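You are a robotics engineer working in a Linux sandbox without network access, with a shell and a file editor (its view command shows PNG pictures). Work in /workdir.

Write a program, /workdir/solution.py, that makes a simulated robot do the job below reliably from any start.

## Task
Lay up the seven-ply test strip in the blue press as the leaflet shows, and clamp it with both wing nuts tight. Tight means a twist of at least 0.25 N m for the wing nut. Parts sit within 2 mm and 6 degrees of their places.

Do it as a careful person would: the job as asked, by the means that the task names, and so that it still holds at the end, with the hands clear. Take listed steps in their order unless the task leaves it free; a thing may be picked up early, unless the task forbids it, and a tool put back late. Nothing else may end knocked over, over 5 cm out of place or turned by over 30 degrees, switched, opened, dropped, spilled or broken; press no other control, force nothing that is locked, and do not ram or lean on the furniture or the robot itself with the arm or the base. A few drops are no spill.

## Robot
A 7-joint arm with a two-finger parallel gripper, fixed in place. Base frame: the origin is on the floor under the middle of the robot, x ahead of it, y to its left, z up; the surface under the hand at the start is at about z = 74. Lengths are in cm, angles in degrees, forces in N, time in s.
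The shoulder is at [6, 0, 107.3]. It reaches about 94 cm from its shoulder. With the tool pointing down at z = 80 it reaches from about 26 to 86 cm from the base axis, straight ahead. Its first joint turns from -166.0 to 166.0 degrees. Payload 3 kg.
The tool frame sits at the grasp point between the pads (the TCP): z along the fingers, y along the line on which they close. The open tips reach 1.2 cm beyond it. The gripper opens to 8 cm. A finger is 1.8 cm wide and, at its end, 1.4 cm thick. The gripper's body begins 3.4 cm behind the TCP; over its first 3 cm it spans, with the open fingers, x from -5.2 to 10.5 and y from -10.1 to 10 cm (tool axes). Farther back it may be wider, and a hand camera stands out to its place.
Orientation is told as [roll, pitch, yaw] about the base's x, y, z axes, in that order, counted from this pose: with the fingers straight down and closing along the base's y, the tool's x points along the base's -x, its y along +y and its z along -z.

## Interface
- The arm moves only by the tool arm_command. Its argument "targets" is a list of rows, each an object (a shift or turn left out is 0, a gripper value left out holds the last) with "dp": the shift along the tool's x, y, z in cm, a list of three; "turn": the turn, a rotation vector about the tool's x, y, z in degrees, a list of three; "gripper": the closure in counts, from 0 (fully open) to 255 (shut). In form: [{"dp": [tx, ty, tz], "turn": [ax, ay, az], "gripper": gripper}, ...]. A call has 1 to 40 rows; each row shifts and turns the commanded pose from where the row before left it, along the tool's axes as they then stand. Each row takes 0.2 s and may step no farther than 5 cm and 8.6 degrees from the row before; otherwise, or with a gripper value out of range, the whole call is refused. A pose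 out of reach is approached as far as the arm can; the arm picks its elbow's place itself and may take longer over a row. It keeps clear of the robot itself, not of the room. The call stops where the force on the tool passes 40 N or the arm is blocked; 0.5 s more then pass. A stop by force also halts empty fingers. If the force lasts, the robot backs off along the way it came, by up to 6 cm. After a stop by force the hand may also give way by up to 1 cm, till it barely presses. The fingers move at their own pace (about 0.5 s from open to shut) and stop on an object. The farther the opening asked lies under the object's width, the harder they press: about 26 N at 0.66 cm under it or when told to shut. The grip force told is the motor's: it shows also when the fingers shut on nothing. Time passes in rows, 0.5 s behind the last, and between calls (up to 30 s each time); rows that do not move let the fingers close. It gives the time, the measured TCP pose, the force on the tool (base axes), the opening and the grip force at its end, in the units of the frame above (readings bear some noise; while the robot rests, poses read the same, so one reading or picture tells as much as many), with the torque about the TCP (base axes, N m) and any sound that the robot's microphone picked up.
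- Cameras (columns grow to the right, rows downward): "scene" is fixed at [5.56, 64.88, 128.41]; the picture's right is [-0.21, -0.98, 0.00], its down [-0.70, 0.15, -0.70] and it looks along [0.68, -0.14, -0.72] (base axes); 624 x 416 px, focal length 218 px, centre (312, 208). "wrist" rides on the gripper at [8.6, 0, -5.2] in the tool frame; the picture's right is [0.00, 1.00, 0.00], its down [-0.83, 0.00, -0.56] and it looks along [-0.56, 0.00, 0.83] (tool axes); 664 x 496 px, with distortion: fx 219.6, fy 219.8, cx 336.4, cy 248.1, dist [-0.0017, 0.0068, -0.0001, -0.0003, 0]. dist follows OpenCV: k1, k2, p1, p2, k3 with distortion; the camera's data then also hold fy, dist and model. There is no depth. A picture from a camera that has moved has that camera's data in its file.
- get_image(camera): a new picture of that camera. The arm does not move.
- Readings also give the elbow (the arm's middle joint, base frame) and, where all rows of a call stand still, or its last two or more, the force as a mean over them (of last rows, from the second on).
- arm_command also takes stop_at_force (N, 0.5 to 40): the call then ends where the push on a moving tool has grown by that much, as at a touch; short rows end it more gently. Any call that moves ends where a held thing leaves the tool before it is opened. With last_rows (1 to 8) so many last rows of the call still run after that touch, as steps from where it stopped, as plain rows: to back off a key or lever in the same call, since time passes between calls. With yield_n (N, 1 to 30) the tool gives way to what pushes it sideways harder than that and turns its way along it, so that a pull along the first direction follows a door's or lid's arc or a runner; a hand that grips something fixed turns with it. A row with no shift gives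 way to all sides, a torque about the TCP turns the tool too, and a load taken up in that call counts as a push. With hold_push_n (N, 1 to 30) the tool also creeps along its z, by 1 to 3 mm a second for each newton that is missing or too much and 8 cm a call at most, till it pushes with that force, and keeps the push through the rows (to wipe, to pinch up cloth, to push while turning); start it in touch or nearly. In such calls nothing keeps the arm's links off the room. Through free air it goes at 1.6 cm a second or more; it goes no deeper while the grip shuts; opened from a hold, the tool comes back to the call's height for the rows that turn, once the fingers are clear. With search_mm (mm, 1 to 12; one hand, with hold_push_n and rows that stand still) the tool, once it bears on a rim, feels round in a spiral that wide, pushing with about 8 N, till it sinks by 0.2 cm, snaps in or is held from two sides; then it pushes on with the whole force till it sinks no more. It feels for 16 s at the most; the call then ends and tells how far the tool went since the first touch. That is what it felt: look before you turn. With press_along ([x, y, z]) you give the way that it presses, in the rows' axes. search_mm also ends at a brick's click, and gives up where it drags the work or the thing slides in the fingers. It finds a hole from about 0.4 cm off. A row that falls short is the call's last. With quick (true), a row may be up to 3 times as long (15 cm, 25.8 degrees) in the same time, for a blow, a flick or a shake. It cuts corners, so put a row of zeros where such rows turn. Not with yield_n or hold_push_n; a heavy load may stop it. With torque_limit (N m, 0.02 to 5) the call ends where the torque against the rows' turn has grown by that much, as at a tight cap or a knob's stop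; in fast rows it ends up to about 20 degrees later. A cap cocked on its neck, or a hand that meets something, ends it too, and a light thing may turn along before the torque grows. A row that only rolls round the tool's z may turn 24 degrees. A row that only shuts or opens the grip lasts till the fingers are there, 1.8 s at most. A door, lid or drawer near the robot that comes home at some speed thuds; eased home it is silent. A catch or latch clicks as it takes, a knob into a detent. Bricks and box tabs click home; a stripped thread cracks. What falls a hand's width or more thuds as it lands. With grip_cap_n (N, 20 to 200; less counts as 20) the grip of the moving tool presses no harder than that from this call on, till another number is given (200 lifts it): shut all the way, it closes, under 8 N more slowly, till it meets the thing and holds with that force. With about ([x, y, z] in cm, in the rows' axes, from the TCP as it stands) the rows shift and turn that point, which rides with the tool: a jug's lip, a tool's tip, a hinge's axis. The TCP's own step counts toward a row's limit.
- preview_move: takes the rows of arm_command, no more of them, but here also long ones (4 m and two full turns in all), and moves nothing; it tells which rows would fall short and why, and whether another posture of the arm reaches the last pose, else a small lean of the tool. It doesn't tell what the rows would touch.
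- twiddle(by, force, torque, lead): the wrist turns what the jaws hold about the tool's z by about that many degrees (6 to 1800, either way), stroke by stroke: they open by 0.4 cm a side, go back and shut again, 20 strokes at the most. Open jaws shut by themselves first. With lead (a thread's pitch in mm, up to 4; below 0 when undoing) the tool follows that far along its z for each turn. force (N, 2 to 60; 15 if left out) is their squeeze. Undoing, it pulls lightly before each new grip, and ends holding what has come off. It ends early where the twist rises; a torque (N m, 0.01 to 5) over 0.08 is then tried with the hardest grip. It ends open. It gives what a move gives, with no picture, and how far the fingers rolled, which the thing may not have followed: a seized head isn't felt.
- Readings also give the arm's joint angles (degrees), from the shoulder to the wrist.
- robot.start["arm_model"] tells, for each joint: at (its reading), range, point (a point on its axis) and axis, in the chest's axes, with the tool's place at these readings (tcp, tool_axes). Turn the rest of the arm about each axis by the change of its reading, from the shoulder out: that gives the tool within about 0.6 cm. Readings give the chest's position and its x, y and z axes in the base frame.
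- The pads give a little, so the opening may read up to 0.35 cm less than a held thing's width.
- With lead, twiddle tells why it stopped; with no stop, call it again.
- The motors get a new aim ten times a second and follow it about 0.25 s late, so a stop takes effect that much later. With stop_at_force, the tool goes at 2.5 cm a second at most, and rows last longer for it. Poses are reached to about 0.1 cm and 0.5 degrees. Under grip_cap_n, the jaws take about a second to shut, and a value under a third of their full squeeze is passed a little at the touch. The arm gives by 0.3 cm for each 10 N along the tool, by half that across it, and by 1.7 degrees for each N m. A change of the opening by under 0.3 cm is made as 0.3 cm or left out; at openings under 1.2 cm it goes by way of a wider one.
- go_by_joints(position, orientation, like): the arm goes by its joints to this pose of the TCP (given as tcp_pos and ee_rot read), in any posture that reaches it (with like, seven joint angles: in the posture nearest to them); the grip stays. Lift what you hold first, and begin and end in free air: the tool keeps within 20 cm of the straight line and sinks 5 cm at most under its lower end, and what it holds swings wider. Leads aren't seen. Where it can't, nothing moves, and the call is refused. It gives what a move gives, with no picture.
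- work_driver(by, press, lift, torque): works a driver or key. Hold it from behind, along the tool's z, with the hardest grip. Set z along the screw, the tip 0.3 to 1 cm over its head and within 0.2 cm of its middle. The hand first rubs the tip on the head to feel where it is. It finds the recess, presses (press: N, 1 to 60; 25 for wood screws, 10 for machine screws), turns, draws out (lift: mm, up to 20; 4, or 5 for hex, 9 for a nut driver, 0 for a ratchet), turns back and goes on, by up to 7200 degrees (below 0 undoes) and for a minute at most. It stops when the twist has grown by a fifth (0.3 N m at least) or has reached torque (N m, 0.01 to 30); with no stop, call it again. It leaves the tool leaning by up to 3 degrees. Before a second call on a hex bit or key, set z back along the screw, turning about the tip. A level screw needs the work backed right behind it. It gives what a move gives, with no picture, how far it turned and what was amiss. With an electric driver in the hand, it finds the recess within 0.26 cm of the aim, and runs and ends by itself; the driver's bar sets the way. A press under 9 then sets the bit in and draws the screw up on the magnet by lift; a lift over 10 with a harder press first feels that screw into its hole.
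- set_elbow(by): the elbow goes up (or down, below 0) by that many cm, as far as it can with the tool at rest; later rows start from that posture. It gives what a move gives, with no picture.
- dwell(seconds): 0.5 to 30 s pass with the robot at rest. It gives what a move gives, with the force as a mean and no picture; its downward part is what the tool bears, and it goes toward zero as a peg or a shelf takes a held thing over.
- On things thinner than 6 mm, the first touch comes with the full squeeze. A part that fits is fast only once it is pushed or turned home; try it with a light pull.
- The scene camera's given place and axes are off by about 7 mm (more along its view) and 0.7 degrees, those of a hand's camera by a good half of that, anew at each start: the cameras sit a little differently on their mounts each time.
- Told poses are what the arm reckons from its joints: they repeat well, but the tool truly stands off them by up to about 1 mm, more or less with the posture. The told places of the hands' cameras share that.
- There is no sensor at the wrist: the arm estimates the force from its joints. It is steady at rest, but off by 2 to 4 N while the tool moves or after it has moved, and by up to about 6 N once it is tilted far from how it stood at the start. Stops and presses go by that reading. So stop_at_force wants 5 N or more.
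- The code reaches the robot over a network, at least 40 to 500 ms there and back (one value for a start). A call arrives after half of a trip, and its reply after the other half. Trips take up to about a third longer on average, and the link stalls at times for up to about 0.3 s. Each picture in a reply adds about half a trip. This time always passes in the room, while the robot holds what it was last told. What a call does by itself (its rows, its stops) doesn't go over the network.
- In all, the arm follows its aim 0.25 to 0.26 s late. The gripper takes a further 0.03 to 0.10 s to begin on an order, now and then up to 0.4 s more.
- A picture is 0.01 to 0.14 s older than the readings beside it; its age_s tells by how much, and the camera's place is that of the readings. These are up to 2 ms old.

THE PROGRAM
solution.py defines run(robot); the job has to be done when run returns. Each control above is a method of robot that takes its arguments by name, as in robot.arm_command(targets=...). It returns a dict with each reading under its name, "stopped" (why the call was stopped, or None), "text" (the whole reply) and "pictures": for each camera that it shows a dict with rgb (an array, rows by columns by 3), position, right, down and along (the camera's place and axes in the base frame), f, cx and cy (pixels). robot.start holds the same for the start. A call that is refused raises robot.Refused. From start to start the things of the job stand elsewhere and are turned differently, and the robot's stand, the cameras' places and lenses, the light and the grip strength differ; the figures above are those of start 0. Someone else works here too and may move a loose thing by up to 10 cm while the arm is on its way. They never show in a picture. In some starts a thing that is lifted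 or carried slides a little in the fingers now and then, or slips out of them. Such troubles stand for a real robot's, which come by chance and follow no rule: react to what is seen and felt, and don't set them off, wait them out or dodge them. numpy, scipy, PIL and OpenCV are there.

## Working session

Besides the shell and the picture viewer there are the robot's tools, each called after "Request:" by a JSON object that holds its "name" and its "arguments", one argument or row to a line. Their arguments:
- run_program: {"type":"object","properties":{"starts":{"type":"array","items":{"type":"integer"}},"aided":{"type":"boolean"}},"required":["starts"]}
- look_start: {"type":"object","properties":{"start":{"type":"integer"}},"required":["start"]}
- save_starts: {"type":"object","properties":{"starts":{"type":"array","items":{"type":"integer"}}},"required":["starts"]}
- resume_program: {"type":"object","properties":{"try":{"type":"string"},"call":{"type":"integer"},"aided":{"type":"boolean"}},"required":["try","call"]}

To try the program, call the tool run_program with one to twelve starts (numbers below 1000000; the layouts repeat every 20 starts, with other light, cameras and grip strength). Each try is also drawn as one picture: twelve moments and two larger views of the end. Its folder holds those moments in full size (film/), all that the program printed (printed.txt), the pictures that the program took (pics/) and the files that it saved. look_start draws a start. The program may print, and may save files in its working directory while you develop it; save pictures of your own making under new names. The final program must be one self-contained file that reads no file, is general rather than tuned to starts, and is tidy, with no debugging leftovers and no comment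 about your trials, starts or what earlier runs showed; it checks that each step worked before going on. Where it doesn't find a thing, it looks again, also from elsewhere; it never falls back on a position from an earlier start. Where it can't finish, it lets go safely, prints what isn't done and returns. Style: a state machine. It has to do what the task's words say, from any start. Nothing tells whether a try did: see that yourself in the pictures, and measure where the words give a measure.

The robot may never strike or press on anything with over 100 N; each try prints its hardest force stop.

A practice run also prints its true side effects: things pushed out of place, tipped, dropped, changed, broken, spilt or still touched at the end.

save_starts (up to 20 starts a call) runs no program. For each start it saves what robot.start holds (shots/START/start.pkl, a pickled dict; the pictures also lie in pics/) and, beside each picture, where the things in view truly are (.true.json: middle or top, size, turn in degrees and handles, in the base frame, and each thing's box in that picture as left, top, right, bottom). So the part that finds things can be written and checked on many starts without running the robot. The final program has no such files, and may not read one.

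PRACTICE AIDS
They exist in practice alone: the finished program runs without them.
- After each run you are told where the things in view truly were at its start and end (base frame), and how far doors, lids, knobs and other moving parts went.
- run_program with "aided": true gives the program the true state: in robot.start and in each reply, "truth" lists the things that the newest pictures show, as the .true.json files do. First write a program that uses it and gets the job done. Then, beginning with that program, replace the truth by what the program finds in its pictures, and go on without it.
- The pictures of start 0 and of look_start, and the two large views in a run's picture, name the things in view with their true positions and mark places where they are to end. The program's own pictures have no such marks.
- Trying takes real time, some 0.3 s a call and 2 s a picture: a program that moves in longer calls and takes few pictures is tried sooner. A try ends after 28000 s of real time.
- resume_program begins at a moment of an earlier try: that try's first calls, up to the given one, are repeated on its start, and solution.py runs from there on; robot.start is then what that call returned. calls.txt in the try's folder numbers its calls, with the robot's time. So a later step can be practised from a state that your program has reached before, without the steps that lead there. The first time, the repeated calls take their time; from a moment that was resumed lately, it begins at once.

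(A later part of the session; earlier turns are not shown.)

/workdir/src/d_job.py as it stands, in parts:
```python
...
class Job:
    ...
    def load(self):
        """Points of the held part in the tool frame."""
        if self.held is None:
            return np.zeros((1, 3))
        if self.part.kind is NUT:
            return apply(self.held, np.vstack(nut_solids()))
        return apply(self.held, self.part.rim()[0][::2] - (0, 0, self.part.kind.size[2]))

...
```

```bash
cd /workdir && cat src/c_arm.py src/z_debug.py dv.py
```

```text
# ---------------------------------------------------------------- the arm

class Trouble(Exception):
    """A step did not go as it should."""


class Arm:
    """The robot's controls, its kinematics and the pose that it was last told to take."""

    def __init__(self, robot):
        self.robot, self.eye = robot, Eye()
        model = robot.start['arm_model']
        chest = np.array(robot.start['chest position'], float)
        self.rest, self.limits = np.array(model['at'], float), np.array(model['range'], float)
        self.pivots = np.array(model['point'], float) + chest
        self.axes = np.array(model['axis'], float) / norm(model['axis'], axis=1, keepdims=True)
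        self.rest_tool = shift(*(chest + model['tcp']))
        self.rest_tool[:3, :3] = Rotation.from_matrix(np.transpose(model['tool_axes'])).as_matrix()
        self.shoulder = self.pivots[0]
        self.read(robot.start)
        self.aim = self.tool

    def read(self, reply):
        self.reply = reply
        self.tool = shift(*reply['tcp_pos']) @ tool_turn(*reply['ee_rot'])
        self.joints = np.array(reply['joint angles'], float)
        self.opening, self.stopped = reply['gripper_width'], reply['stopped']

    def forward(self, joints):
        """The tool's pose, and each joint's pivot and axis."""
        pose, pivots, axes = np.eye(4), [], []
        for pivot, axis, change in zip(self.pivots, self.axes, joints - self.rest):
            pivots.append(pose[:3, :3] @ pivot + pose[:3, 3])
            axes.append(pose[:3, :3] @ axis)
            link = turn(*(axis * change))
            link[:3, 3] = pivot - link[:3, :3] @ pivot
            pose = pose @ link
        return pose @ self.rest_tool, np.array(pivots), np.array(axes)

    def solve(self, target):
        """Joint angles for a pose, elbow up and well inside the limits; None if there are none."""
        wrist = apply(target, (0, 0, -21)) - self.shoulder
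        if norm(wrist) > 84:
            return None
        azimuth = heading(wrist)
        joints = np.array([azimuth, 15, 0, 115, 0, 55, (azimuth - heading(target[:3, 1]) + 315) % 360 - 225])
        free = [0, 1, 3, 4, 5, 6]
        for _ in range(40):
            tool, pivots, axes = self.forward(joints)
            error = np.r_[target[:3, 3] - tool[:3, 3], 30 * np.radians(twist_of(target @ inv(tool))[3:])]
            if norm(error) < 0.02:
                joints[6] = (joints[6] + 225) % 360 - 225
                inside = (joints > self.limits[:, 0] + 4) & (joints < self.limits[:, 1] - 4)
                return joints if inside.all() and joints[3] > 40 and joints[5] > 12 else None
            slopes = np.vstack([np.cross(axes, tool[:3, 3] - pivots).T, 30 * axes.T])[:, free]
            step = np.degrees(np.linalg.solve(slopes.T @ slopes + 2 * np.eye(6), slopes.T @ error))
            joints[free] += step * min(1, 25 / abs(step).max())
        return None

    def polar(self, azimuth, radius, height):
        return shift(*self.shoulder[:2], height) @ turn(z=azimuth) @ shift(radius)

    def look(self):
        return View(self.eye, self.robot.get_image(camera='wrist')['pictures']['wrist'], self.tool, self.opening)

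    def command(self, rows, target, **options):
        self.read(self.robot.arm_command(targets=rows, **options))
        self.arrive(target, bool(self.stopped or 'hold_push_n' in options))

    def arrive(self, target, diverted):
        error = twist_of(inv(target) @ self.tool)
        self.aim = self.tool if diverted or norm(error[:3]) > 0.4 or norm(error[3:]) > 1.5 else target

    def rows(self, targets, step=3.0, swing=8.0):
        """Rows that take the tool in straight lines through the targets."""
        rows, start = [], self.aim
        for target in targets:
            twist = twist_of(inv(start) @ target)
            count = int(max(1, np.ceil(norm(twist[:3]) / step), np.ceil(norm(twist[3:]) / swing)))
            rows += [{'dp': (twist[:3] / count @ turn(*(twist[3:] * k / count))[:3, :3]).tolist(),
                      'turn': (twist[3:] / count).tolist()} for k in range(count)]
            start = target
        return rows

    def glide(self, *targets, step=3.0, swing=8.0, **options):
        """Move in straight lines; tells whether the call ran to its end."""
        self.command(self.rows(targets, step, swing), targets[-1], **options)
        return not self.stopped

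    def move(self, *targets, **options):
        if not self.glide(*targets, **options):
            raise Trouble('the move was stopped: %s' % self.stopped)

    def swing(self, joints):
        target = self.forward(joints)[0]
        angles = Rotation.from_matrix((target @ DOWN)[:3, :3]).as_euler('xyz', degrees=True)
        self.read(self.robot.go_by_joints(position=target[:3, 3].tolist(), orientation=angles.tolist(),
                                          like=joints.tolist()))
        self.arrive(target, bool(self.stopped))
        if self.stopped:
            raise Trouble('the move was stopped: %s' % self.stopped)

    def settle(self, target, slack=0.035, angle=0.15):
        """The arm ignores tiny steps, so come at the target anew until it reads right."""
        for _ in range(5):
            error = inv(target) @ self.tool
            askew = norm(twist_of(target @ error @ inv(target))[3:] * (0.3, 0.3, 1)) > angle
            if not askew and apart(self.tool, target) <= slack:
                return
            self.move(shift(z=0.3) @ target @ turn(z=1.4 * askew), target)

    def open_to(self, width):
        self.command([{'gripper': int(np.clip(255 * (1 - width / 8), 0, 255))}], self.aim)


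# ---------------------------------------------------------------- keeping clear

def lattice(xs, ys, zs):
    return np.array(list(product(xs, ys, zs)), float)


BODY = np.vstack([lattice(np.linspace(-3.3, 3.3, 7), np.linspace(-10.2, 10.2, 19), [-3.4]),
                  lattice([-3.3, 3.3], np.linspace(-10.2, 10.2, 19), [-4.8, -6.4, -8, -10]),
                  lattice(np.linspace(-3.3, 3.3, 5), [-10.2, 10.2], [-6, -10, -18]),
                  lattice(np.linspace(6.3, 10.5, 5), np.linspace(-2.4, 2.4, 5), [-3.6]),
                  lattice([4.5, 8, 11.2], [-2.4, 0, 2.4], [-5.5, -8.5])]
                 + [circle(10) * 5.6 - (0, 0, back) for back in (10, 16, 23, 30)])


def finger_points(opening):
    rings = [lattice(np.linspace(-half, half, 4), opening / 2 + np.linspace(inner, outer, 4), [z])
             for z, half, inner, outer in ((1.2, 0.9, 0, 1.4), (0.2, 0.9, 0, 1.45), (-0.8, 0.95, 0, 1.6),
                                           (-1.7, 1.0, 0.15, 2.1), (-2.6, 1.05, 0.3, 2.6))]
    return np.vstack(rings + [ring * (1, -1, 1) for ring in rings])


def post(pose, length, width, top=0.0):
    """A box that stands under the pose and reaches down through the bench."""
    return pose @ shift(z=top - 10), (length / 2, width / 2, 10)


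class Obstacles:
    def __init__(self, boxes):
        self.frames = np.array([inv(pose) for pose, _ in boxes]).reshape(-1, 4, 4)
        self.halves = np.array([half for _, half in boxes], float).reshape(-1, 3)

    def gap(self, points):
        """The least distance from the points to any box; below zero inside one."""
        middle = points.mean(0)
        bounds = norm(np.maximum(abs(self.frames[:, :3] @ np.r_[middle, 1]) - self.halves, 0), axis=1)
        near = bounds < norm(points - middle, axis=1).max() + 5
        if not near.any():
            return 5.0
        frames = self.frames[near]
        beyond = abs(frames[:, :3, :3] @ points.T + frames[:, :3, 3:]) - self.halves[near, :, None]
        return float((norm(np.maximum(beyond, 0), axis=1) + np.minimum(beyond.max(1), 0)).min())

    def room(self, tool, opening):
        """The room round the hand, whose body is to keep a little farther off than its fingers."""
        body = apply(tool, BODY)
        return min(self.gap(apply(tool, finger_points(opening))), self.gap(body) - 0.3, body[:, 2].min() - TABLE - 0.3)




# ---- development harness
import pickle as _pk, base64 as _b64, zlib as _zl, traceback as _tb, time as _tm
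np.set_printoptions(precision=2, suppress=True, linewidth=200)
_LOG = []
def _w(*a):
    with open('log.txt', 'a') as f: print(*a, file=f)
class _Spy:
    def __init__(s, r): s.r, s.n, s.start, s.Refused, s.t = r, 0, r.start, r.Refused, 0
    def __getattr__(s, k):
        f = getattr(s.r, k)
        def g(**kw):
            try: o = f(**kw)
            except s.Refused as e:
                _w('   #%d %s REFUSED %s' % (s.n + 1, k, e)); raise
            s.n += 1
            if k == 'get_image': _w('   #%d pic' % s.n)
            elif 'tcp_pos' in o:
                s.t = o['time_s']
                _w('   #%d %s t=%.0f p=%s r=%s F=%s T=%s w=%.2f g=%.0f %s %s' % (s.n, k[:3], o['time_s'], o['tcp_pos'], o['ee_rot'], o['wrist_force'], o['wrist_torque'], o['gripper_width'], o['grasp_force'], ('STOP ' + str(o['stopped'])) if o['stopped'] else '',
                   ' | '.join(l for l in o['text'].split('\n') if l.split(':')[0] not in ('time_s', 'tcp_pos', 'ee_rot', 'wrist_force', 'wrist_torque', 'gripper_width', 'grasp_force', 'joint angles', 'elbow', 'chest position', 'chest axes'))))
            return o
        return g
def _save(self, state):
    d = {k: v for k, v in self.__dict__.items() if k not in ('robot', 'arm', 'views')}
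    a = {k: v for k, v in self.arm.__dict__.items() if k not in ('robot', 'reply')}
    import io
    class P(_pk.Pickler):
        def persistent_id(s, o):
            for k, v in globals().items():
                if o is v and (isinstance(v, Kind) or isinstance(v, type)) and k[0] != '_': return k
    b = io.BytesIO(); P(b).dump((d, a, state.__name__))
    _LOG.append((self.robot.n, state.__name__, len(self.laid), b.getvalue()))
    _pk.dump(_LOG, open('states.pkl', 'wb'))
def _restore(job, blob):
    import io
    class U(_pk.Unpickler):
        def persistent_load(s, k): return globals()[k]
    d, a, name = U(io.BytesIO(blob)).load()
    job.__dict__.update(d); job.arm.__dict__.update(a); return name
def _mark(self, state):
    _w('== %s [%d laid] after call %d t=%.0f cpu=%.0f' % (state.__name__, len(self.laid), self.robot.n, self.robot.t, _tm.process_time()))
    _save(self, state)
Job.mark = _mark
Job.log = lambda self, *a: _w(' ', *a)
_look = Arm.look
def _look2(self):
    v = _look(self); _w('   view', self.robot.n, np.round(self.tool[:3].ravel(), 4).tolist(), self.opening); return v
Arm.look = _look2
_RESUME = None
_EXTRA = None
def run(robot):
    spy = _Spy(robot)
    try:
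        if _RESUME:
            spy.n = _RESUME[0]; spy.start = dict(robot.start)
            for k, v in _RESUME[2].items(): spy.start.setdefault(k, v)
        job = Job(spy)
        if _RESUME:
            name = _restore(job, _zl.decompress(_b64.b64decode(_RESUME[1])))
            if _EXTRA: _EXTRA(job)
            else: job.run(getattr(job, name))
        else: job.run()
        print('laid', len(job.laid), 't', spy.t)
    except Exception as e:
        _w(_tb.format_exc()); print('EXC', repr(e), 'laid', len(job.laid), 't', spy.t)
import glob,json,pickle,sys,time,numpy as np,cv2
np.set_printoptions(precision=2,suppress=True,linewidth=170)
for _f in sorted(glob.glob('/workdir/src/[a-y]_*.py')): exec(compile(open(_f).read(),_f,'exec'))
def shot(path):
    c=json.load(open(path+'.json')); c['rgb']=cv2.imread(path+'.png')[:,:,::-1].copy(); return c
def oldview(eye,path,op=8.0):
    c=shot(path); T=shift(*c['position']); T[:3,:3]=np.array([c['right'],c['down'],c['along']]).T
    M=shift(8.63,0,-5.13); a=np.radians(34.2); M[:3,:3]=np.array([[0,1,0],[-np.cos(a),0,-np.sin(a)],[-np.sin(a),0,np.cos(a)]]).T
    return View(eye,c,T@inv(M),op)
def grid(ims,cols,name='v/m.png'):
    h=max(i.shape[0] for i in ims);w=max(i.shape[1] for i in ims)
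    ims=[np.pad(i,((0,h-i.shape[0]+2),(0,w-i.shape[1]+2),(0,0))) for i in ims]
    while len(ims)%cols: ims.append(ims[0]*0)
    cv2.imwrite(name,np.vstack([np.hstack(ims[k:k+cols]) for k in range(0,len(ims),cols)]))
def draw(v,things,sc=1,crop=None,mask=True):
    im=v.rgb[:,:,::-1]*((0.6+0.4*v.clear[...,None]) if mask else 1); im=cv2.resize(np.clip(im,0,255).astype(np.uint8),None,fx=sc,fy=sc,interpolation=cv2.INTER_CUBIC)
    for t in things:
        if t.kind is NUT and 'nut_solids' in globals():
            for s in nut_solids():
                cv2.polylines(im,[cv2.convexHull(np.round(((v.project(apply(t.pose,s))+.5)*sc-.5)*16).astype(np.int32))],True,(0,255,0),1,cv2.LINE_AA,4)
            continue
        P=t.rim()[0] if t.kind is not LEAFLET else np.c_[np.linspace(-21,21,40),np.zeros((40,2))]
        for p in (v.project(apply(t.pose,P))+.5)*sc-.5:
            if abs(p).max()<5000: cv2.circle(im,(int(round(p[0])),int(round(p[1]))),0 if sc<2 else 1,(0,255,0),-1)
    if crop is not None: im=im[int(crop[1]*sc):int(crop[3]*sc),int(crop[0]*sc):int(crop[2]*sc)]
    return im
import re,io
class Run:
    def __init__(s,name):
        s.dir=glob.glob('/workdir/runs/'+name)[0]; L=open(s.dir+'/log.txt').read().split('\n')
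        V=[l.split(None,2)[1:] for l in L if l.startswith('   view')]; F=sorted(glob.glob(s.dir+'/pics/*wrist.png'))
        F=F[len(F)-len(V):]
        s.meta={int(v[0]):(f[:-4],np.vstack([np.reshape(json.loads(v[1].rsplit(' ',1)[0]),(3,4)),[0,0,0,1]]),float(v[1].rsplit(' ',1)[1])) for v,f in zip(V,F)}
        s.S=pickle.load(open(s.dir+'/states.pkl','rb')); s.eye=s.state(10**9)[1]['eye']
    def state(s,n,name=None):
        class U(pickle.Unpickler):
            def persistent_load(self,k): return globals()[k]
        return U(io.BytesIO([x for x in s.S if x[0]<=n and name in (None,x[1])][-1][3])).load()
    def job(s,n,name=None):
        d,a,nm=s.state(n,name)
        class R: start=pickle.load(open('/workdir/shots/0/start.pkl','rb')); Refused=KeyError
        j=Job(R); j.__dict__.update(d); j.arm.__dict__.update(a); j.log=print; j.arm.eye=s.eye; return j
    def view(s,n):
        f,T,op=s.meta[n]; T[:3,:3]=Rotation.from_matrix(T[:3,:3]).as_matrix(); return View(s.eye,shot(f),T,op)
    def show(s,ns,things=(),cols=3,sc=1,crop=None):
        ims=[]
        for n in ns:
            im=draw(s.view(n),things,sc,crop,False).copy(); cv2.putText(im,str(n),(4,18),0,.6,(0,255,0),2); ims.append(im)
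        grid(ims,cols)
def pan(v,F,w,h,res=.04,gain=1.5,tick=1):
    gx,gy=np.meshgrid(np.arange(-w/2,w/2,res),np.arange(-h/2,h/2,res)); im=v.sample(v.rgb,v.project(apply(F,np.dstack([gx,gy,gx*0]))),cv2.INTER_CUBIC)
    im=np.clip(im*gain,0,255).astype(np.uint8)[:,:,::-1].copy()
    for x in range(-int(w/2),int(w/2)+1):
        for y in range(-int(h/2),int(h/2)+1):
            if x%tick==0 and y%tick==0: cv2.circle(im,(int(round((x+w/2)/res)),int(round((y+h/2)/res))),2 if x==0 or y==0 else 1,(0,255,0) if x%5==0 and y%5==0 else (0,0,255),-1)
    return im
```

```bash
cd /workdir && cat src/d_job.py
```

```text
# ---------------------------------------------------------------- the job

CRUISE = TABLE + 13.6
Step = namedtuple('Step', 'name kind x base')
Grip = namedtuple('Grip', 'hold flip opening')


def recipe():
    """The leaflet's steps: each part's place along the press and the height that it rests on."""
    steps, base = [], 0.0
    for ply, kind in enumerate((FACE, BAND, CORE, BAND, CORE, BAND, FACE, PLATE, BEAM, WASHER, NUT), 1):
        places = {BAND: (7.0, 0.0, -7.0), WASHER: (STUD_X, -STUD_X), NUT: (STUD_X, -STUD_X)}.get(kind, (0.0,))
        for number, x in enumerate(places, 1):
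            name = kind.name + (' %d' % number) * (len(places) > 1) + (' of ply %d' % ply) * (ply <= 7)
            steps.append(Step(name, kind, x, base))
        base += kind.size[2]
    return steps


def hover(tool, height=CRUISE):
    return shift(z=height - tool[2, 3]) @ tool


def tip_depth(tool):
    """How far the lowest corner of the fingertips lies under the TCP."""
    return -(apply(tool, lattice((-0.9, 0.9), [0], [1.2])) - tool[:3, 3])[:, 2].min()


class Job:
    """The state machine: each state is a method that returns the next one."""

    def __init__(self, robot):
        self.robot, self.arm = robot, Arm(robot)
        self.steps, self.laid = recipe(), []
        self.press = self.leaflet = None
        self.things, self.racks, self.views = [], [], []
        self.part = self.grip = self.held = None

    @property
    def step(self):
        return self.steps[len(self.laid)]

    def run(self, state=None):
        state = state or self.survey
        while state:
            self.mark(state)  #D
            state = state()

    # -- the bench as it is known

    def obstacles(self, without=None, racks=True):
        boxes = list(self.racks) if racks else []
        if self.press:
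            press = self.press.pose
            boxes.append(post(press, 37.0, 10.0))
            for x, y in product((-1, 1), repeat=2):
                boxes += [post(press @ shift(x * along, y * 3.08), 1.4, 0.85, GUIDE_TOP) for along in (3.5, 9.8)]
                boxes.append(post(press @ shift(x * 16.9, y * 3.5), 1.3, 1.3, 0.6))
            for x in (-1, 1):
                boxes.append(post(press @ shift(x * 10.98), 0.8, 2.7, GUIDE_TOP))
                boxes.append(post(press @ shift(x * STUD_X), 1.1, 1.1, STUD_TOP))
        if self.leaflet:
            width, height, _ = LEAFLET.size
            face = self.leaflet.pose @ turn(x=-LEAFLET_SLOPE)
            boxes.append((face @ shift(0, -height / 2, -8), (width / 2 + 0.5, height / 2, 8.3)))
        for thing in self.things + self.laid:
            if thing is without:
                continue
            if thing.kind is NUT:
                boxes.append((thing.pose @ shift(z=1.3), np.array(NUT.size) / 2))
            else:
                boxes.append(post(thing.pose, *thing.kind.size[:2]))
        return Obstacles(boxes)

    def on_leaflet(self, view, thing):
        """Whether the line of sight to the thing ends on the leaflet, which shows the parts too."""
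        if not self.leaflet:
            return False
        face = inv(self.leaflet.pose @ turn(x=-LEAFLET_SLOPE))
        camera, place = apply(face, view.pose[:3, 3]), apply(face, thing.pose[:3, 3])
        crossing = camera + (place - camera) * camera[2] / (camera[2] - place[2] + 1e-9)
        return place[2] < 0.5 and abs(crossing[0]) < LEAFLET.size[0] / 2 + 0.5 and crossing[1] < 0.5

    def spot(self, views, kinds, middle=None, span=38):
        """The things of these kinds that the pictures show, fitted and best first."""
        rough = []
        for view in views:
            centre = view.tool[:2, 3] if middle is None else middle
            blocks = [kind for kind in kinds if kind in BLOCKS]
            seen = spot_blocks(view, blocks, centre, span) if blocks else []
            seen += spot_washers(view, centre, span) if WASHER in kinds else []
            seen += spot_nuts(view, centre, span) if NUT in kinds else []
            rough += [thing for thing in seen if not self.on_leaflet(view, thing)
                      and 18 < norm(thing.pose[:2, 3] - self.arm.shoulder[:2]) < 95]
        rough.sort(key=lambda thing: -thing.score)
        found = []
        for kind in kinds:
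            distinct = []
            for thing in rough:
                if thing.kind is kind and all(apart(thing.pose, other.pose) > min(kind.size[0] * 0.7, 4.5)
                                              for other in distinct):
                    distinct.append(thing)
            for thing in distinct[:kind.count + 2]:
                first = thing.score
                if kind is NUT:
                    nearest = sorted(views, key=lambda view: norm(view.pose[:3, 3] - thing.pose[:3, 3]))
                    thing = fit_nut([view for view in nearest if view.sees(thing.pose[None, :3, 3])[0]][:3],
                                    thing.pose[:3, 3])
                    thing.score -= max(0, abs(apply(thing.pose, (0, 0, 1.2))[2] - TABLE - 1.4) - 1.5)
                else:
                    refine([thing], views, ON_BENCH * (1, 1, 10, 1, 1, 1))
                    thing.score = (thing.score + first) / 2
                self.log('spot', kind.name, '%.2f %.2f' % (first, thing.score), thing.pose[:3, 3])  #D
                if thing.score > (0.5 if kind in (PRESS, BOARD) else 0.62):
                    found.append(thing)
        return sorted(found, key=lambda thing: -thing.score)

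    def in_press(self, thing):
        x, y, _ = apply(inv(self.press.pose), thing.pose[:3, 3])
        return abs(x) < 18 and abs(y) < 4.5

    def note(self, found):
        """Add what is new among the found things to those that wait on the bench."""
        for thing in found:
            peers = [other for other in self.things if other.kind is thing.kind]
            used = sum(other.kind is thing.kind for other in self.laid)
            if (len(peers) + used < thing.kind.count and not self.in_press(thing)
                    and all(apart(thing.pose, other.pose) > thing.kind.size[1] * 0.8 for other in peers)):
                self.things.append(thing)

    def missing(self):
        known = [thing.kind for thing in self.things + self.laid]
        return [kind for kind in (FACE, CORE, BAND, PLATE, BEAM, WASHER, NUT) if known.count(kind) < kind.count]

    # -- getting about

    def load(self):
        """Points of the held part in the tool frame."""
        if self.held is None:
            return np.zeros((1, 3))
        if self.part.kind is NUT:
            return apply(self.held, np.vstack(nut_solids()))
        return apply(self.held, self.part.rim()[0][::2] - (0, 0, self.part.kind.size[2]))

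    def route(self, start, goal, depth=3):
        """Postures between which the arm can go by its joints without touching anything."""
        arm, obstacles, load = self.arm, self.obstacles(self.part if self.held is not None else None), self.load()

        def room(tool):
            return min(obstacles.room(tool, arm.opening), obstacles.gap(apply(tool, load)))

        count = int(abs(goal - start).max() / 6 + abs(goal - start)[0] / 2) + 2
        path = [arm.forward(joints)[0] for joints in np.linspace(start, goal, count)]
        ends = path[0], path[-1]
        lowest = min(end[2, 3] for end in ends)
        needed = min(1.2, min(map(room, ends)) - 0.15)
        sag = lowest - min(tool[2, 3] for tool in path)
        bow = norm(path[count // 2][:3, 3] - (ends[0] + ends[1])[:3, 3] / 2)
        if sag < 3 and bow < 17 and all(room(tool) > needed for tool in path[1:-1]):
            return [goal]
        middle = arm.forward((start + goal) / 2)[0]
        outward = middle[:2, 3] - arm.shoulder[:2]
        for inward, up in ((0, 0), (0, 3), (5, 2), (10, 3), (16, 5), (24, 8)) if depth else ():
            via = hover(shift(*(-inward * outward / norm(outward))) @ middle, max(lowest, CRUISE) + up)
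            joints = arm.solve(via)
            if joints is not None and room(via) > 3.5:
                return self.route(start, joints, depth - 1) + self.route(joints, goal, depth - 1)
        raise Trouble('there is no clear way')

    def travel(self, target):
        goal = self.arm.solve(target)
        if goal is None:
            raise Trouble('a pose is out of reach')
        for joints in self.route(self.arm.joints, goal):
            self.arm.swing(joints)

    def reachable(self, tool):
        low, high = self.arm.solve(tool), self.arm.solve(hover(tool))
        return low is not None and high is not None and abs(low - high).max() < 45

    def look_from(self, target):
        """A picture from this pose; none where the hand cannot go."""
        if self.arm.solve(target) is None or self.obstacles().room(target, 8) < 1.5:
            return []
        self.travel(target)
        return [self.arm.look()]

    # -- states: finding out where things are

    def survey(self):
        """Sweep the bench from above until the press is found."""
        arm = self.arm
        arm.open_to(8)
        sweep = (-35, -6, 23, 52, 80)
        for azimuths in (sweep[::-1] if arm.joints[0] > 23 else sweep, (105, 60, 15, -30, -60, -90)):
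            for azimuth in azimuths:
                self.views += self.look_from(arm.polar(azimuth, 55, TABLE + 29) @ tool_turn(pitch=18))
            arm.eye.balance(self.views)
            found = self.spot(self.views, [PRESS])
            if found:
                self.press = found[0]
                if self.press.pose[:2, 1] @ (self.press.pose[:2, 3] - arm.shoulder[:2]) > 0:
                    self.press.pose = self.press.pose @ turn(z=180)
                leaflet = spot_leaflet(self.views, self.press)
                self.leaflet = leaflet if leaflet.score > 0.3 else None
                self.note(self.spot(self.views, BLOCKS[1:]))
                return self.calibrate
        raise Trouble('the press is not in sight')

    def calibrate(self):
        """Look at the press from all round, to learn both its place and the camera's true seat."""
        close = []
        for x, y, height, pitch, yaw in ((-9, 0, 12, 0, 180), (7, 0, 17, 0, 180), (-9, -2, 19, 12, -90), (9, -2, 19, 12, -90),
                                         (0, 4, 13, -25, -90), (9, 0, 12, 0, 0), (-7, 0, 17, 0, 0)):
            close += self.look_from(self.press.pose @ shift(x, y, height) @ tool_turn(0, pitch, yaw))
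        refine([self.press] + self.things, self.views + close, ON_BENCH, calibrate=True)
        self.log('seat', twist_of(self.arm.eye.seat), 'press', twist_of(self.press.pose), self.press.dbg)  #D
        refine([self.press], close, ON_BENCH, (3, 2, 2))
        self.log('press', twist_of(self.press.pose), self.press.dbg)  #D
        if self.press.score < 0.5:
            raise Trouble('the press cannot be measured')
        self.press.pose = shift(*self.press.pose[:2, 3], TABLE + PRESS.top) @ turn(z=heading(self.press.pose[:3, 0]))
        self.views += close
        return self.take_stock

    def take_stock(self):
        """Find all the parts, looking from more places while any is missing."""
        self.note(self.spot(self.views, self.missing()))
        bench = heading(self.press.pose[:3, 3] - self.arm.shoulder)
        for azimuth, radius in ((32, 70), (48, 62), (-32, 70), (0, 62), (20, 38), (-20, 38), (65, 55), (-50, 55)):
            if self.missing():
                views = self.look_from(self.arm.polar(bench + azimuth, radius, TABLE + 23) @ tool_turn(pitch=12))
                self.views += views
                self.note(self.spot(views, self.missing()))
        self.racks = [post(thing.pose, thing.kind.size[0] + 2.4, thing.kind.size[1] + 3.0, -thing.kind.size[2])
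                      for thing in self.things if thing.kind in (FACE, CORE, BAND)]
        self.log('stock', len(self.views), [(t.kind.name[:5], t.pose[:3, 3].round(1).tolist()) for t in self.things])  #D
        return self.choose

    # -- grips

    def seat_of(self, step):
        """The pose in which the step's part is to end."""
        return self.press.pose @ shift(step.x, 0, step.base + (0 if step.kind is NUT else step.kind.size[2]))

    def holds(self, kind):
        """Ways to hold a part, as tool poses in its frame, each with its cost and its openings."""
        width, thickness = kind.size[1:]
        offsets = {FACE: (-1.3, 0, 5.4, 6.6, 7.6), CORE: (-1.3, 0, 5.4, 6.6, 7.6), PLATE: (-1.3, 0, 1.5, 5.4),
                   BEAM: (-4.6, -5.6, -3, -1.5, 0, 1.5)}.get(kind, (0,))
        depths = {PLATE: (0.85,), BEAM: (1.9, 1.1), WASHER: (0.36,)}.get(kind, (thickness + 0.2,))
        for (rank, offset), (shallow, depth), pitch, roll in product(
                enumerate(offsets), enumerate(depths), (0, -8, 8, -16, 16, -24, -32, -40), (0, -6, 6, -12, 12)):
            lean = tool_turn(roll, pitch)
            cost = rank * 0.6 + shallow * 1.0 + abs(pitch) * 0.1 + abs(roll) * 0.5
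            yield cost, shift(offset, 0, tip_depth(lean) - depth) @ lean

    def placings(self, step, hold):
        """The tool poses in which the step's part can be let go, the easiest first."""
        obstacles, options = self.obstacles(self.part), []
        for flip in range(0, 360, 30 if step.kind is WASHER else 180):
            tool = shift(z=0.3 + step.kind.size[2] * 0.3) @ self.seat_of(step) @ turn(z=flip) @ hold
            room = obstacles.room(tool, step.kind.size[1] + 1.0)
            if room > 0.12 and self.reachable(tool):
                options.append((abs(self.arm.solve(tool)[6] - self.arm.joints[6]) / 400 - min(room, 0.3), flip))
        return [flip for _, flip in sorted(options)]

    def plan_grip(self, part, step):
        """The cheapest grip that has room at the part and in the press."""
        obstacles = self.obstacles(part, racks=part.pose[2, 3] < TABLE + 1.7 or part.kind is BEAM)
        best, least, width = None, np.inf, part.kind.size[1]
        for cost, hold in sorted(self.holds(part.kind), key=lambda option: option[0]):
            if cost >= least:
                break
            options = []
            for flip, spare in product(range(0, 360, 20 if part.kind is WASHER else 180), (1.4, 0.7)):
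                tool = part.pose @ turn(z=flip) @ hold
                room = obstacles.room(tool, width + spare)
                if room > 0.05:
                    options.append((cost + (spare < 1) + 6 * max(0.5 - room, 0), Grip(hold, flip, width + spare), tool))
            for total, grip, tool in sorted(options, key=lambda option: option[0]):
                if total < least and self.reachable(tool):
                    total += abs(self.arm.solve(tool)[6] + 45) / 600
                    if total < least and self.placings(step, hold):
                        best, least = grip, total
        self.log('grip', part.kind.name, least, best and (twist_of(best.hold @ DOWN), best.flip, best.opening))  #D
        return best

    def grip_pose(self):
        return self.part.pose @ turn(z=self.grip.flip) @ self.grip.hold

    # -- states: laying a part

    def choose(self):
        """Pick the part for the next step, and a grip for it."""
        if len(self.laid) == len(self.steps) or self.step.kind is NUT:
            return None
        waiting = [thing for thing in self.things if thing.kind is self.step.kind]
        for self.part in sorted(waiting, key=lambda thing: apart(thing.pose, self.arm.polar(0, 0, 0))):
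            self.grip = self.plan_grip(self.part, self.step)
            if self.grip:
                return self.approach
        raise Trouble('no %s can be taken' % self.step.kind.name)

    def approach(self):
        """Go over the part, and measure it from there and from closer by."""
        arm, part = self.arm, self.part
        self.travel(hover(self.grip_pose()))
        views = [arm.look()]
        refine([part], views, ON_BENCH * (1, 1, 5, 3, 3, 1))
        self.log('high', twist_of(part.pose), part.dbg)  #D
        if part.score < 0.6:
            raise Trouble('the %s is not where it was' % part.kind.name)
        arm.open_to(self.grip.opening)
        arm.move(shift(z=3.5) @ self.grip_pose())
        views.append(arm.look())
        refine([part], views, ANYHOW, (5, 3, 2, 2))
        self.log('low', twist_of(part.pose), part.dbg)  #D
        if tilt(part.pose) < 2.5:
            part.pose = shift(*part.pose[:3, 3]) @ turn(z=heading(part.pose[:3, 0]))
        return self.grasp

    def grasp(self):
        arm, part = self.arm, self.part
        target = self.grip_pose()
        arm.move(shift(z=2.5) @ target, target, stop_at_force=10)
        arm.open_to(0)
        if abs(arm.opening - part.kind.size[1] + 0.15) > 0.35:
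            raise Trouble('the grip missed the %s' % part.kind.name)
        self.held = inv(arm.tool) @ part.pose @ turn(z=self.grip.flip)
        self.held[1, 3] = 0
        self.log('held', twist_of(DOWN @ self.held))  #D
        self.arm.look()  #D
        arm.move(shift(z=1) @ arm.aim, hover(arm.aim), step=2.2)
        return self.carry

    def measure_held(self):
        arm = self.arm
        part = Thing(self.part.kind, arm.tool @ self.held)
        refine([part], [arm.look()], np.array([0.4, 0.06, 0.2, 1.0, 2.0, 0.5]), (14, 10, 6, 4, 3, 2))
        self.log('in hand', twist_of(DOWN @ inv(arm.tool) @ part.pose), part.dbg)  #D
        if part.score > 0.5:
            self.held = inv(arm.tool) @ part.pose

    def carry(self):
        flips = self.placings(self.step, inv(self.held))
        if not flips:
            raise Trouble('the %s cannot be laid as it is held' % self.step.kind.name)
        self.goal = self.seat_of(self.step) @ turn(z=flips[0])
        self.travel(hover(self.goal @ inv(self.held)))
        self.measure_held()
        return self.mount if self.step.kind in (BEAM, WASHER) else self.lay

    def lay(self):
        """Lower a ply or the plate between the guides and let it go just over the stack."""
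        arm, step = self.arm, self.step
        above = GUIDE_TOP + 0.7 - step.base
        arm.move(shift(z=above) @ self.goal @ inv(self.held))
        self.measure_held()
        tool = self.goal @ inv(self.held)
        sole = self.press.pose[2, 3] + step.base
        tool = shift(z=0.06 + max(0.06, sole - tool[2, 3] + tip_depth(tool))) @ tool
        along = self.press.pose[:3, 0]
        entry, end = {7.0: (-0.25, 0.13), 0.0: (-0.4, 0.13), -7.0: (-0.13, -0.1)}[step.x] if step.kind is BAND else (0, 0)
        arm.settle(shift(*(along * entry)) @ hover(tool, arm.aim[2, 3]), 0.06, 0.15 if step.kind is not BAND else 0.4)
        arm.move(shift(*(along * entry)) @ tool, stop_at_force=14)
        if entry != end:
            arm.move(shift(*(along * end)) @ tool)
        self.log('let go', twist_of(inv(self.press.pose) @ arm.tool @ self.held))  #D
        return self.release

    def mount(self):
        """Slide the beam or a washer down over the studs."""
        arm, step = self.arm, self.step
        above = STUD_TOP + 0.6 - step.base
        arm.move(shift(z=above) @ self.goal @ inv(self.held))
        self.measure_held()
        tool = self.goal @ inv(self.held)
        arm.settle(shift(z=above) @ tool, 0.04, 0.12 if step.kind is BEAM else 1.0)
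        arm.glide(shift(z=0.1) @ tool, stop_at_force=10)
        self.log('let go', twist_of(inv(self.press.pose) @ arm.tool @ self.held))  #D
        return self.release

    def release(self):
        arm = self.arm
        arm.open_to(self.step.kind.size[1] + 1.0)
        self.held = None
        arm.move(shift(z=1.5) @ arm.aim, hover(arm.aim))
        return self.inspect

    def inspect(self):
        placed = Thing(self.step.kind, self.goal)
        refine([placed], [self.arm.look()], ANYHOW * (0.2, 0.2, 0.3, 0.3, 1, 0.2), (4, 3, 2, 2))
        self.log('placed', self.step.name, twist_of(inv(self.goal) @ placed.pose), placed.dbg)  #D
        self.things.remove(self.part)
        self.laid.append(Thing(self.step.kind, self.goal))
        return self.choose


def run(robot):
    Job(robot).run()
```

```bash
cd /workdir && ls v runs start0/pics | head -100; cat start0/pics/000_scene.true.json 2>/dev/null | head -c 3000; ls shots/0 shots/0/pics
```

```text
runs:
002_start5
003_start5
004_start25
004_start45
004_start5
005_start0
005_start1
005_start2
005_start3
005_start4
005_start5
005_start6
005_start7
005_start8
005_start9
006_start10
006_start11
006_start12
006_start13
006_start14
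006_start15
006_start16
006_start17
006_start18
006_start19
007_start5
007_start6

start0/pics:
000_scene.json
000_scene.png
000_wrist.json
000_wrist.png

v:
a.png
b.png
m.png
sc0.png
sc1.png
sc2.png
sc3.png
wr0.png
wr1.png
wr2.png
wr3.png
shots/0:
pics
start.pkl

shots/0/pics:
000_scene.json
000_scene.png
000_scene.true.json
000_wrist.json
000_wrist.png
000_wrist.true.json
```

View /workdir/start0/pics/000_scene.png

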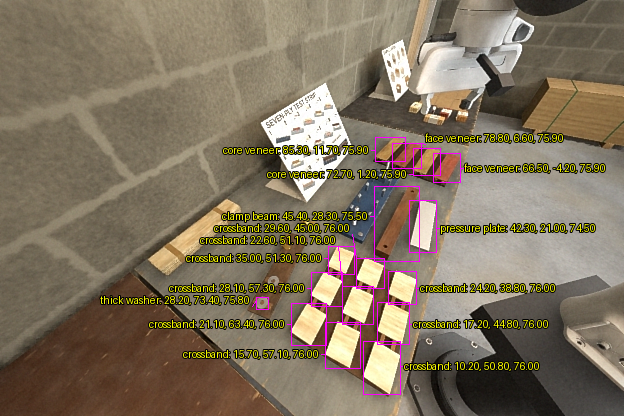

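```bash
cd /workdir && ls runs/002_start5/pics runs/003_start5/pics | head -60; cat shots/0/pics/000_scene.true.json | head -c 2500; ls runs/007_start5
```

```text
runs/002_start5/pics:
000_scene.json
000_scene.png
000_wrist.json
000_wrist.png
004_wrist.json
004_wrist.png
007_wrist.json
007_wrist.png
009_wrist.json
009_wrist.png
011_wrist.json
011_wrist.png
014_wrist.json
014_wrist.png
016_wrist.json
016_wrist.png
018_wrist.json
018_wrist.png
021_wrist.json
021_wrist.png
023_wrist.json
023_wrist.png
025_wrist.json
025_wrist.png
029_wrist.json
029_wrist.png
031_wrist.json
031_wrist.png
034_wrist.json
034_wrist.png
036_wrist.json
036_wrist.png
038_wrist.json
038_wrist.png
040_wrist.json
040_wrist.png
043_wrist.json
043_wrist.png
046_wrist.json
046_wrist.png
048_wrist.json
048_wrist.png

runs/003_start5/pics:
000_scene.json
000_scene.png
000_wrist.json
000_wrist.png
054_wrist.json
054_wrist.png
057_wrist.json
057_wrist.png
059_wrist.json
059_wrist.png
061_wrist.json
061_wrist.png
063_wrist.json
063_wrist.png
066_wrist.json
{"time_s": 0.0, "things": [{"name": "face veneer", "centre": [66.5, -4.2, 75.9], "size": [21.0, 5.2, 0.3], "yaw": -51.0, "tilt": 0, "foot_top_z": [75.8, 76.1], "box": [433, 153, 460, 182]}, {"name": "crossband", "centre": [10.2, 50.8, 76.0], "size": [7.0, 5.2, 0.4], "yaw": -43.0, "tilt": 0, "foot_top_z": [75.8, 76.2], "box": [363, 341, 400, 394]}, {"name": "crossband", "centre": [17.2, 44.8, 76.0], "size": [7.0, 5.2, 0.4], "yaw": -41.0, "tilt": 0, "foot_top_z": [75.8, 76.2], "box": [377, 302, 409, 344]}, {"name": "crossband", "centre": [24.2, 38.8, 76.0], "size": [7.0, 5.2, 0.4], "yaw": -42.0, "tilt": 0, "foot_top_z": [75.8, 76.2], "box": [388, 271, 416, 304]}, {"name": "core veneer", "centre": [72.7, 1.2, 75.9], "size": [21.0, 5.2, 0.3], "yaw": -49.0, "tilt":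 0, "foot_top_z": [75.8, 76.1], "box": [413, 148, 440, 175]}, {"name": "crossband", "centre": [15.7, 57.1, 76.0], "size": [7.0, 5.2, 0.4], "yaw": -38.0, "tilt": 0, "foot_top_z": [75.8, 76.2], "box": [325, 322, 360, 368]}, {"name": "crossband", "centre": [22.6, 51.1, 76.0], "size": [7.0, 5.2, 0.4], "yaw": -40.0, "tilt": 0, "foot_top_z": [75.8, 76.2], "box": [342, 286, 373, 324]}, {"name": "crossband", "centre": [29.6, 45.0, 76.0], "size": [7.0, 5.2, 0.4], "yaw": -41.0, "tilt": 0, "foot_top_z": [75.8, 76.2], "box": [356, 258, 384, 288]}, {"name": "core veneer", "centre": [85.3, 11.7, 75.9], "size": [21.0, 5.2, 0.3], "yaw": -50.0, "tilt": 0, "foot_top_z": [75.8, 76.1], "box": [375, 137, 405, 161]}, {"name": "crossband", "centre": [21.1, 63.4, 76.0], "size": [7.0, 5.2, 0.4], "yaw": -43.0, "tilt": 0, "foot_top_z": [75.8, 76.2], "box": [291, 303, 326, 345]}, {"name": "crossband", "centre": [28.1, 57.3, 76.0], "size": [7.0, 5.2, 0.4], "yaw": -42.0, "tilt": 0, "foot_top_z": [75.8, 76.2], "box": [311, 272, 342, 306]}, {"name": "crossband", "centre": [35.0, 51.3, 76.0], "size": [7.0, 5.2, 0.4], "yaw": -39.0, "tilt": 0, "foot_top_z": [75.8, 76.2], "box": [328, 246, 354, 274]}, {"name": "face veneer", "centre": [78.8, 6.6, 75.9], "size": [21.0, 5.2, 0.3], "yaw": -50.0, "tilt": 0, "foot_top_z": [75.8, 76.1], "box": [392, 143, 421, 168]}, {"name": "pressure plate", "centre": [42.3, 21.0, 74.5], "size": [21.0, 5.2, 1.0], "yaw": -39.0, "tilt": 0, "foot_top_z": [74.0, 75.0], "box": [409, 200, 436, 252]}, {"name": "clamp beam", "centre": [45.4, 28.3, 75.5], "size": [32.0, 4.0, 3.0], "yaw": -45.0, "tilt": 0, "foot_top_z": [74.0, 77.0], "box": [374, 186, 419, 261]}, {"name": "thick washer", "centre": [28.2, 73.4, 75.8], calls.txt
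film
film.png
log.txt
pics
printed.txt
solution.py
states.pkl
```

```bash
cd /workdir && python -c "
import cv2,glob,numpy as np
F=sorted(glob.glob('runs/002_start5/pics/*wrist.png'))
ims=[cv2.resize(cv2.imread(f),None,fx=.4,fy=.4) for f in F]
for i,f in zip(ims,F): cv2.putText(i,f[-13:-10],(4,18),0,.6,(0,255,0),2)
while len(ims)%5: ims.append(ims[0]*0)
cv2.imwrite('v/m.png',np.vstack([np.hstack(ims[k:k+5]) for k in range(0,len(ims),5)]))
"
```

```text
(no output)
```

View /workdir/v/m.png

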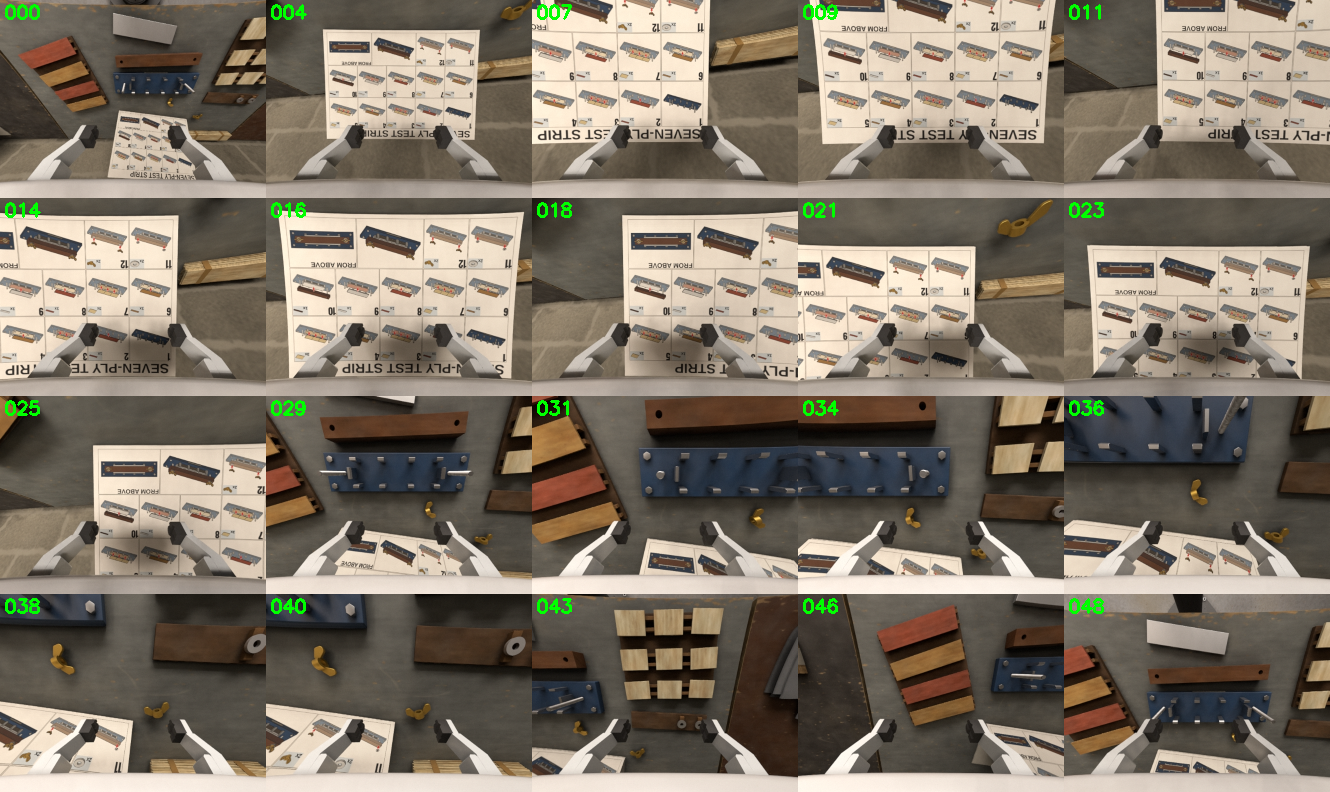

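```bash
cd /workdir && python -c "
import cv2
im=cv2.imread('runs/002_start5/pics/016_wrist.png')[::-1,::-1]
cv2.imwrite('v/m.png',cv2.resize(im[40:470,10:650],None,fx=2.2,fy=2.2,interpolation=cv2.INTER_CUBIC))
"
```

```text
(no output)
```

View /workdir/v/m.png

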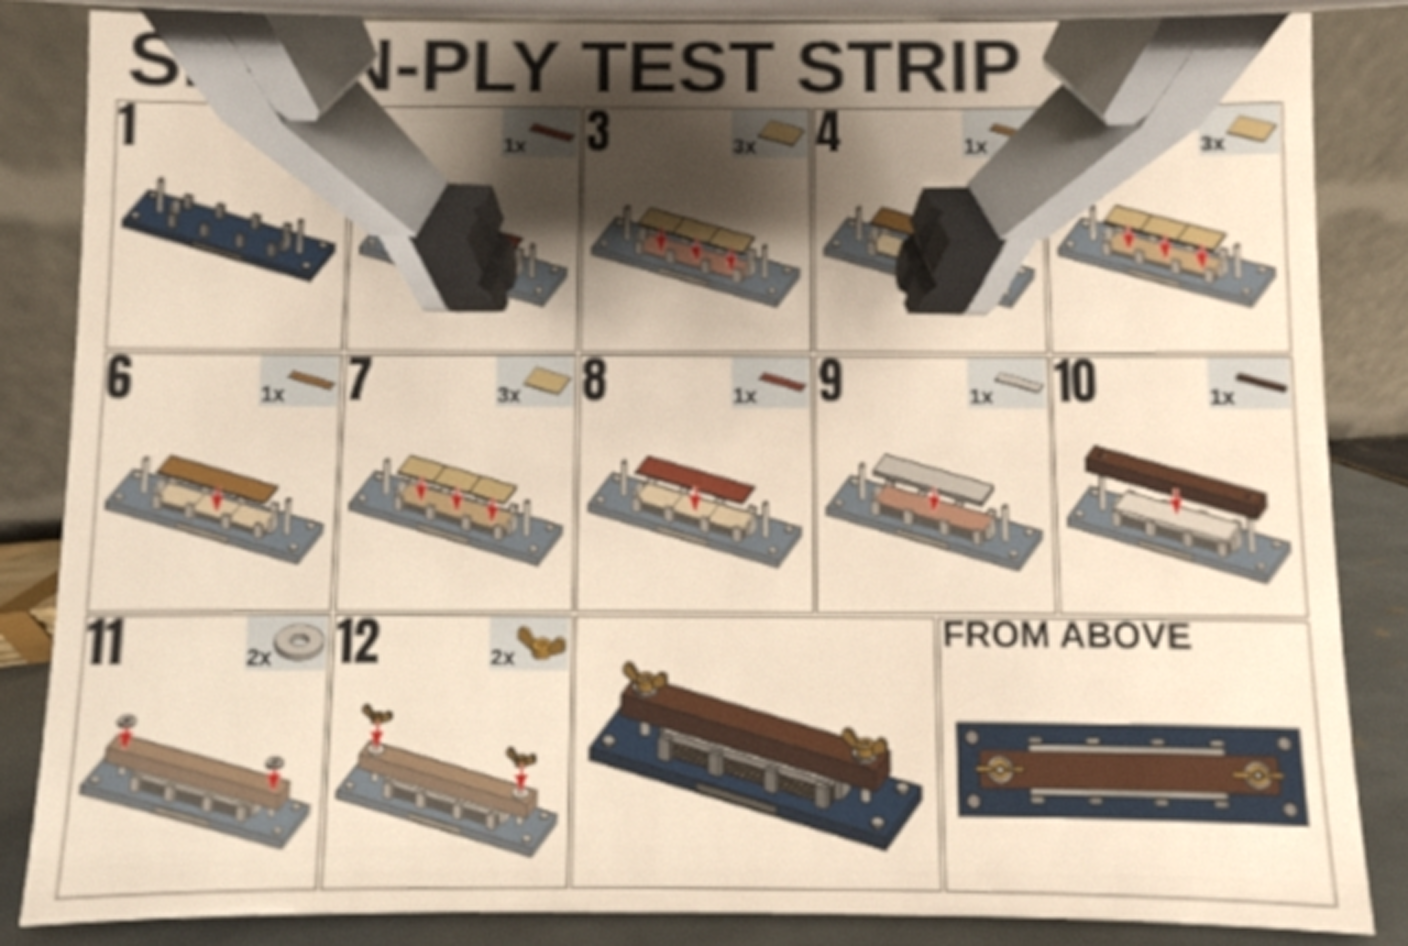

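```bash
cd /workdir && python -c "
import json,glob
for s in range(20):
    seen=set()
    for f in glob.glob('shots/%d/pics/*.true.json'%s):
        for t in json.load(open(f))['things']:
            if 'nut' in t['name'] and tuple(t['centre']) not in seen:
                seen.add(tuple(t['centre'])); print(s,{k:v for k,v in t.items() if k!='box'})
"; cat runs/007_start5/printed.txt | head -20; tail -40 runs/007_start5/log.txt | cut -c1-260
```

```text
3 {'name': 'wing nut', 'centre': [66.0, 12.7, 75.1], 'size': [5.4, 2.0, 2.6], 'yaw': 9.0, 'tilt': 86, 'foot_top_z': [73.2, 77.1]}
14 {'name': 'wing nut', 'centre': [3.5, 76.0, 75.0], 'size': [5.4, 2.0, 2.6], 'yaw': 6.0, 'tilt': 90, 'foot_top_z': [74.0, 76.0]}
EXC Trouble('the grip missed the washer') laid 16 t 460.2
== mount [15 laid] after call 327 t=441 cpu=35
   #328 arm t=442 p=[53.33, 22.87, 84.83] r=[-0.1, 0.0, 60.3] F=[-2.6, 1.2, 1.4] T=[-0.07, -0.4, 0.15] w=2.57 g=37  joints allow a turn about the tool's z of: [190.0, -210.0]
   #329 pic
   view 329 [-0.4955, -0.8686, 0.0015, 53.33, -0.8686, 0.4955, -0.0009, 22.87, 0.0, -0.0017, -1.0, 84.83] 2.57
  in hand [-0.03 -0.04 -0.8  -0.05 -0.16 -0.1 ] [(5, 1.0), (4, 1.0), (4, 0.25), (3, 0.67)]
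   #330 arm t=444 p=[53.4, 22.91, 84.91] r=[-0.1, 0.0, 60.3] F=[-2.1, 0.2, 0.0] T=[-0.02, -0.4, 0.04] w=2.57 g=36  joints allow a turn about the tool's z of: [190.0, -210.0]
   #331 arm t=445 p=[53.39, 22.9, 84.72] r=[-0.1, 0.0, 60.3] F=[-2.5, 0.4, 0.1] T=[0.07, -0.43, -0.09] w=2.57 g=37 STOP stopped in row 1: the force on the tool changed by as much as was asked; the commanded pose now lies on the row's line, as far along as the 
  let go [ 13.78  -0.03   8.12  -0.19  -0.12 -29.89]
== release [15 laid] after call 331 t=445 cpu=35
   #332 arm t=446 p=[53.27, 22.9, 84.72] r=[-0.1, 0.0, 60.3] F=[-2.5, 0.2, 0.9] T=[0.13, -0.36, -0.04] w=3.87 g=0  mean force: [-2.47, 0.2, 0.43] | joints allow a turn about the tool's z of: [190.0, -210.0]
   #333 arm t=447 p=[53.27, 22.89, 87.58] r=[-0.1, 0.0, 60.3] F=[-1.4, -0.7, 1.7] T=[0.1, -0.27, -0.29] w=3.87 g=0  joints allow a turn about the tool's z of: [160.0, -210.0]
== inspect [15 laid] after call 333 t=447 cpu=35
   #334 pic
   view 334 [-0.4955, -0.8686, 0.0015, 53.27, -0.8686, 0.4955, -0.0009, 22.89, 0.0, -0.0017, -1.0, 87.58] 3.87
  placed washer 1 [ 0.07 -0.12  0.07  0.   -0.19  0.  ] [(10, 1.0), (2, 1.0), (2, 1.0), (10, 1.0)]
== choose [16 laid] after call 334 t=447 cpu=35
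  grip washer 0.8125132849999184 (array([ 0.  ,  0.  ,  0.95,  0.  , -8.  ,  0.  ]), 80, 4.199999999999999)
== approach [16 laid] after call 334 t=447 cpu=39
   #335 go_ t=454 p=[62.3, 58.82, 87.63] r=[0.2, -7.9, 80.1] F=[-2.5, -0.9, 0.4] T=[0.2, -0.49, -0.04] w=3.87 g=0  
   #336 pic
   view 336 [-0.1703, -0.9852, 0.0202, 62.3, -0.9758, 0.1715, 0.136, 58.82, -0.1374, 0.0035, -0.9905, 87.63] 3.87
  high [62.33 58.63 76.34  0.   -0.    0.  ] [(10, 1.0), (10, 1.0), (2, 1.0), (4, 1.0)]
   #337 arm t=455 p=[62.31, 58.81, 87.64] r=[0.2, -7.9, 80.1] F=[-2.4, -0.8, 0.3] T=[0.2, -0.47, -0.06] w=4.17 g=0  mean force: [-2.44, -0.93, 0.26] | joints allow a turn about the tool's z of: [160.0, -180.0]
   #338 arm t=457 p=[62.3, 58.65, 80.8] r=[0.2, -7.9, 80.1] F=[-0.1, 0.2, -0.7] T=[0.04, -0.17, 0.0] w=4.17 g=0  joints allow a turn about the tool's z of: [160.0, -180.0]
   #339 pic
   view 339 [-0.1703, -0.9852, 0.0202, 62.3, -0.9758, 0.1715, 0.136, 58.65, -0.1374, 0.0035, -0.9905, 80.8] 4.17
  low [62.33 58.69 76.21  0.7   0.41  0.  ] [(20, 1.0), (20, 1.0), (6, 1.0), (9, 1.0)]
== grasp [16 laid] after call 339 t=457 cpu=39
   #340 arm t=459 p=[62.26, 58.67, 77.17] r=[0.2, -7.9, 80.1] F=[-1.6, 1.2, 1.0] T=[-0.08, -0.37, 0.0] w=4.17 g=0  joints allow a turn about the tool's z of: [160.0, -180.0]
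   #341 arm t=460 p=[62.25, 58.65, 77.26] r=[0.2, -7.9, 80.1] F=[-1.7, 1.3, 2.3] T=[-0.09, -0.32, 0.1] w=0.00 g=29  mean force: [-1.71, 1.11, 2.1] | joints allow a turn about the tool's z of: [160.0, -180.0]
Traceback (most recent call last):
  File "solution.py", line 1063, in run
    else: job.run()
          ~~~~~~~^^
  File "solution.py", line 645, in run
    state = state()
  File "solution.py", line 927, in grasp
    raise Trouble('the grip missed the %s' % part.kind.name)
<run_path>.Trouble: the grip missed the washer
```

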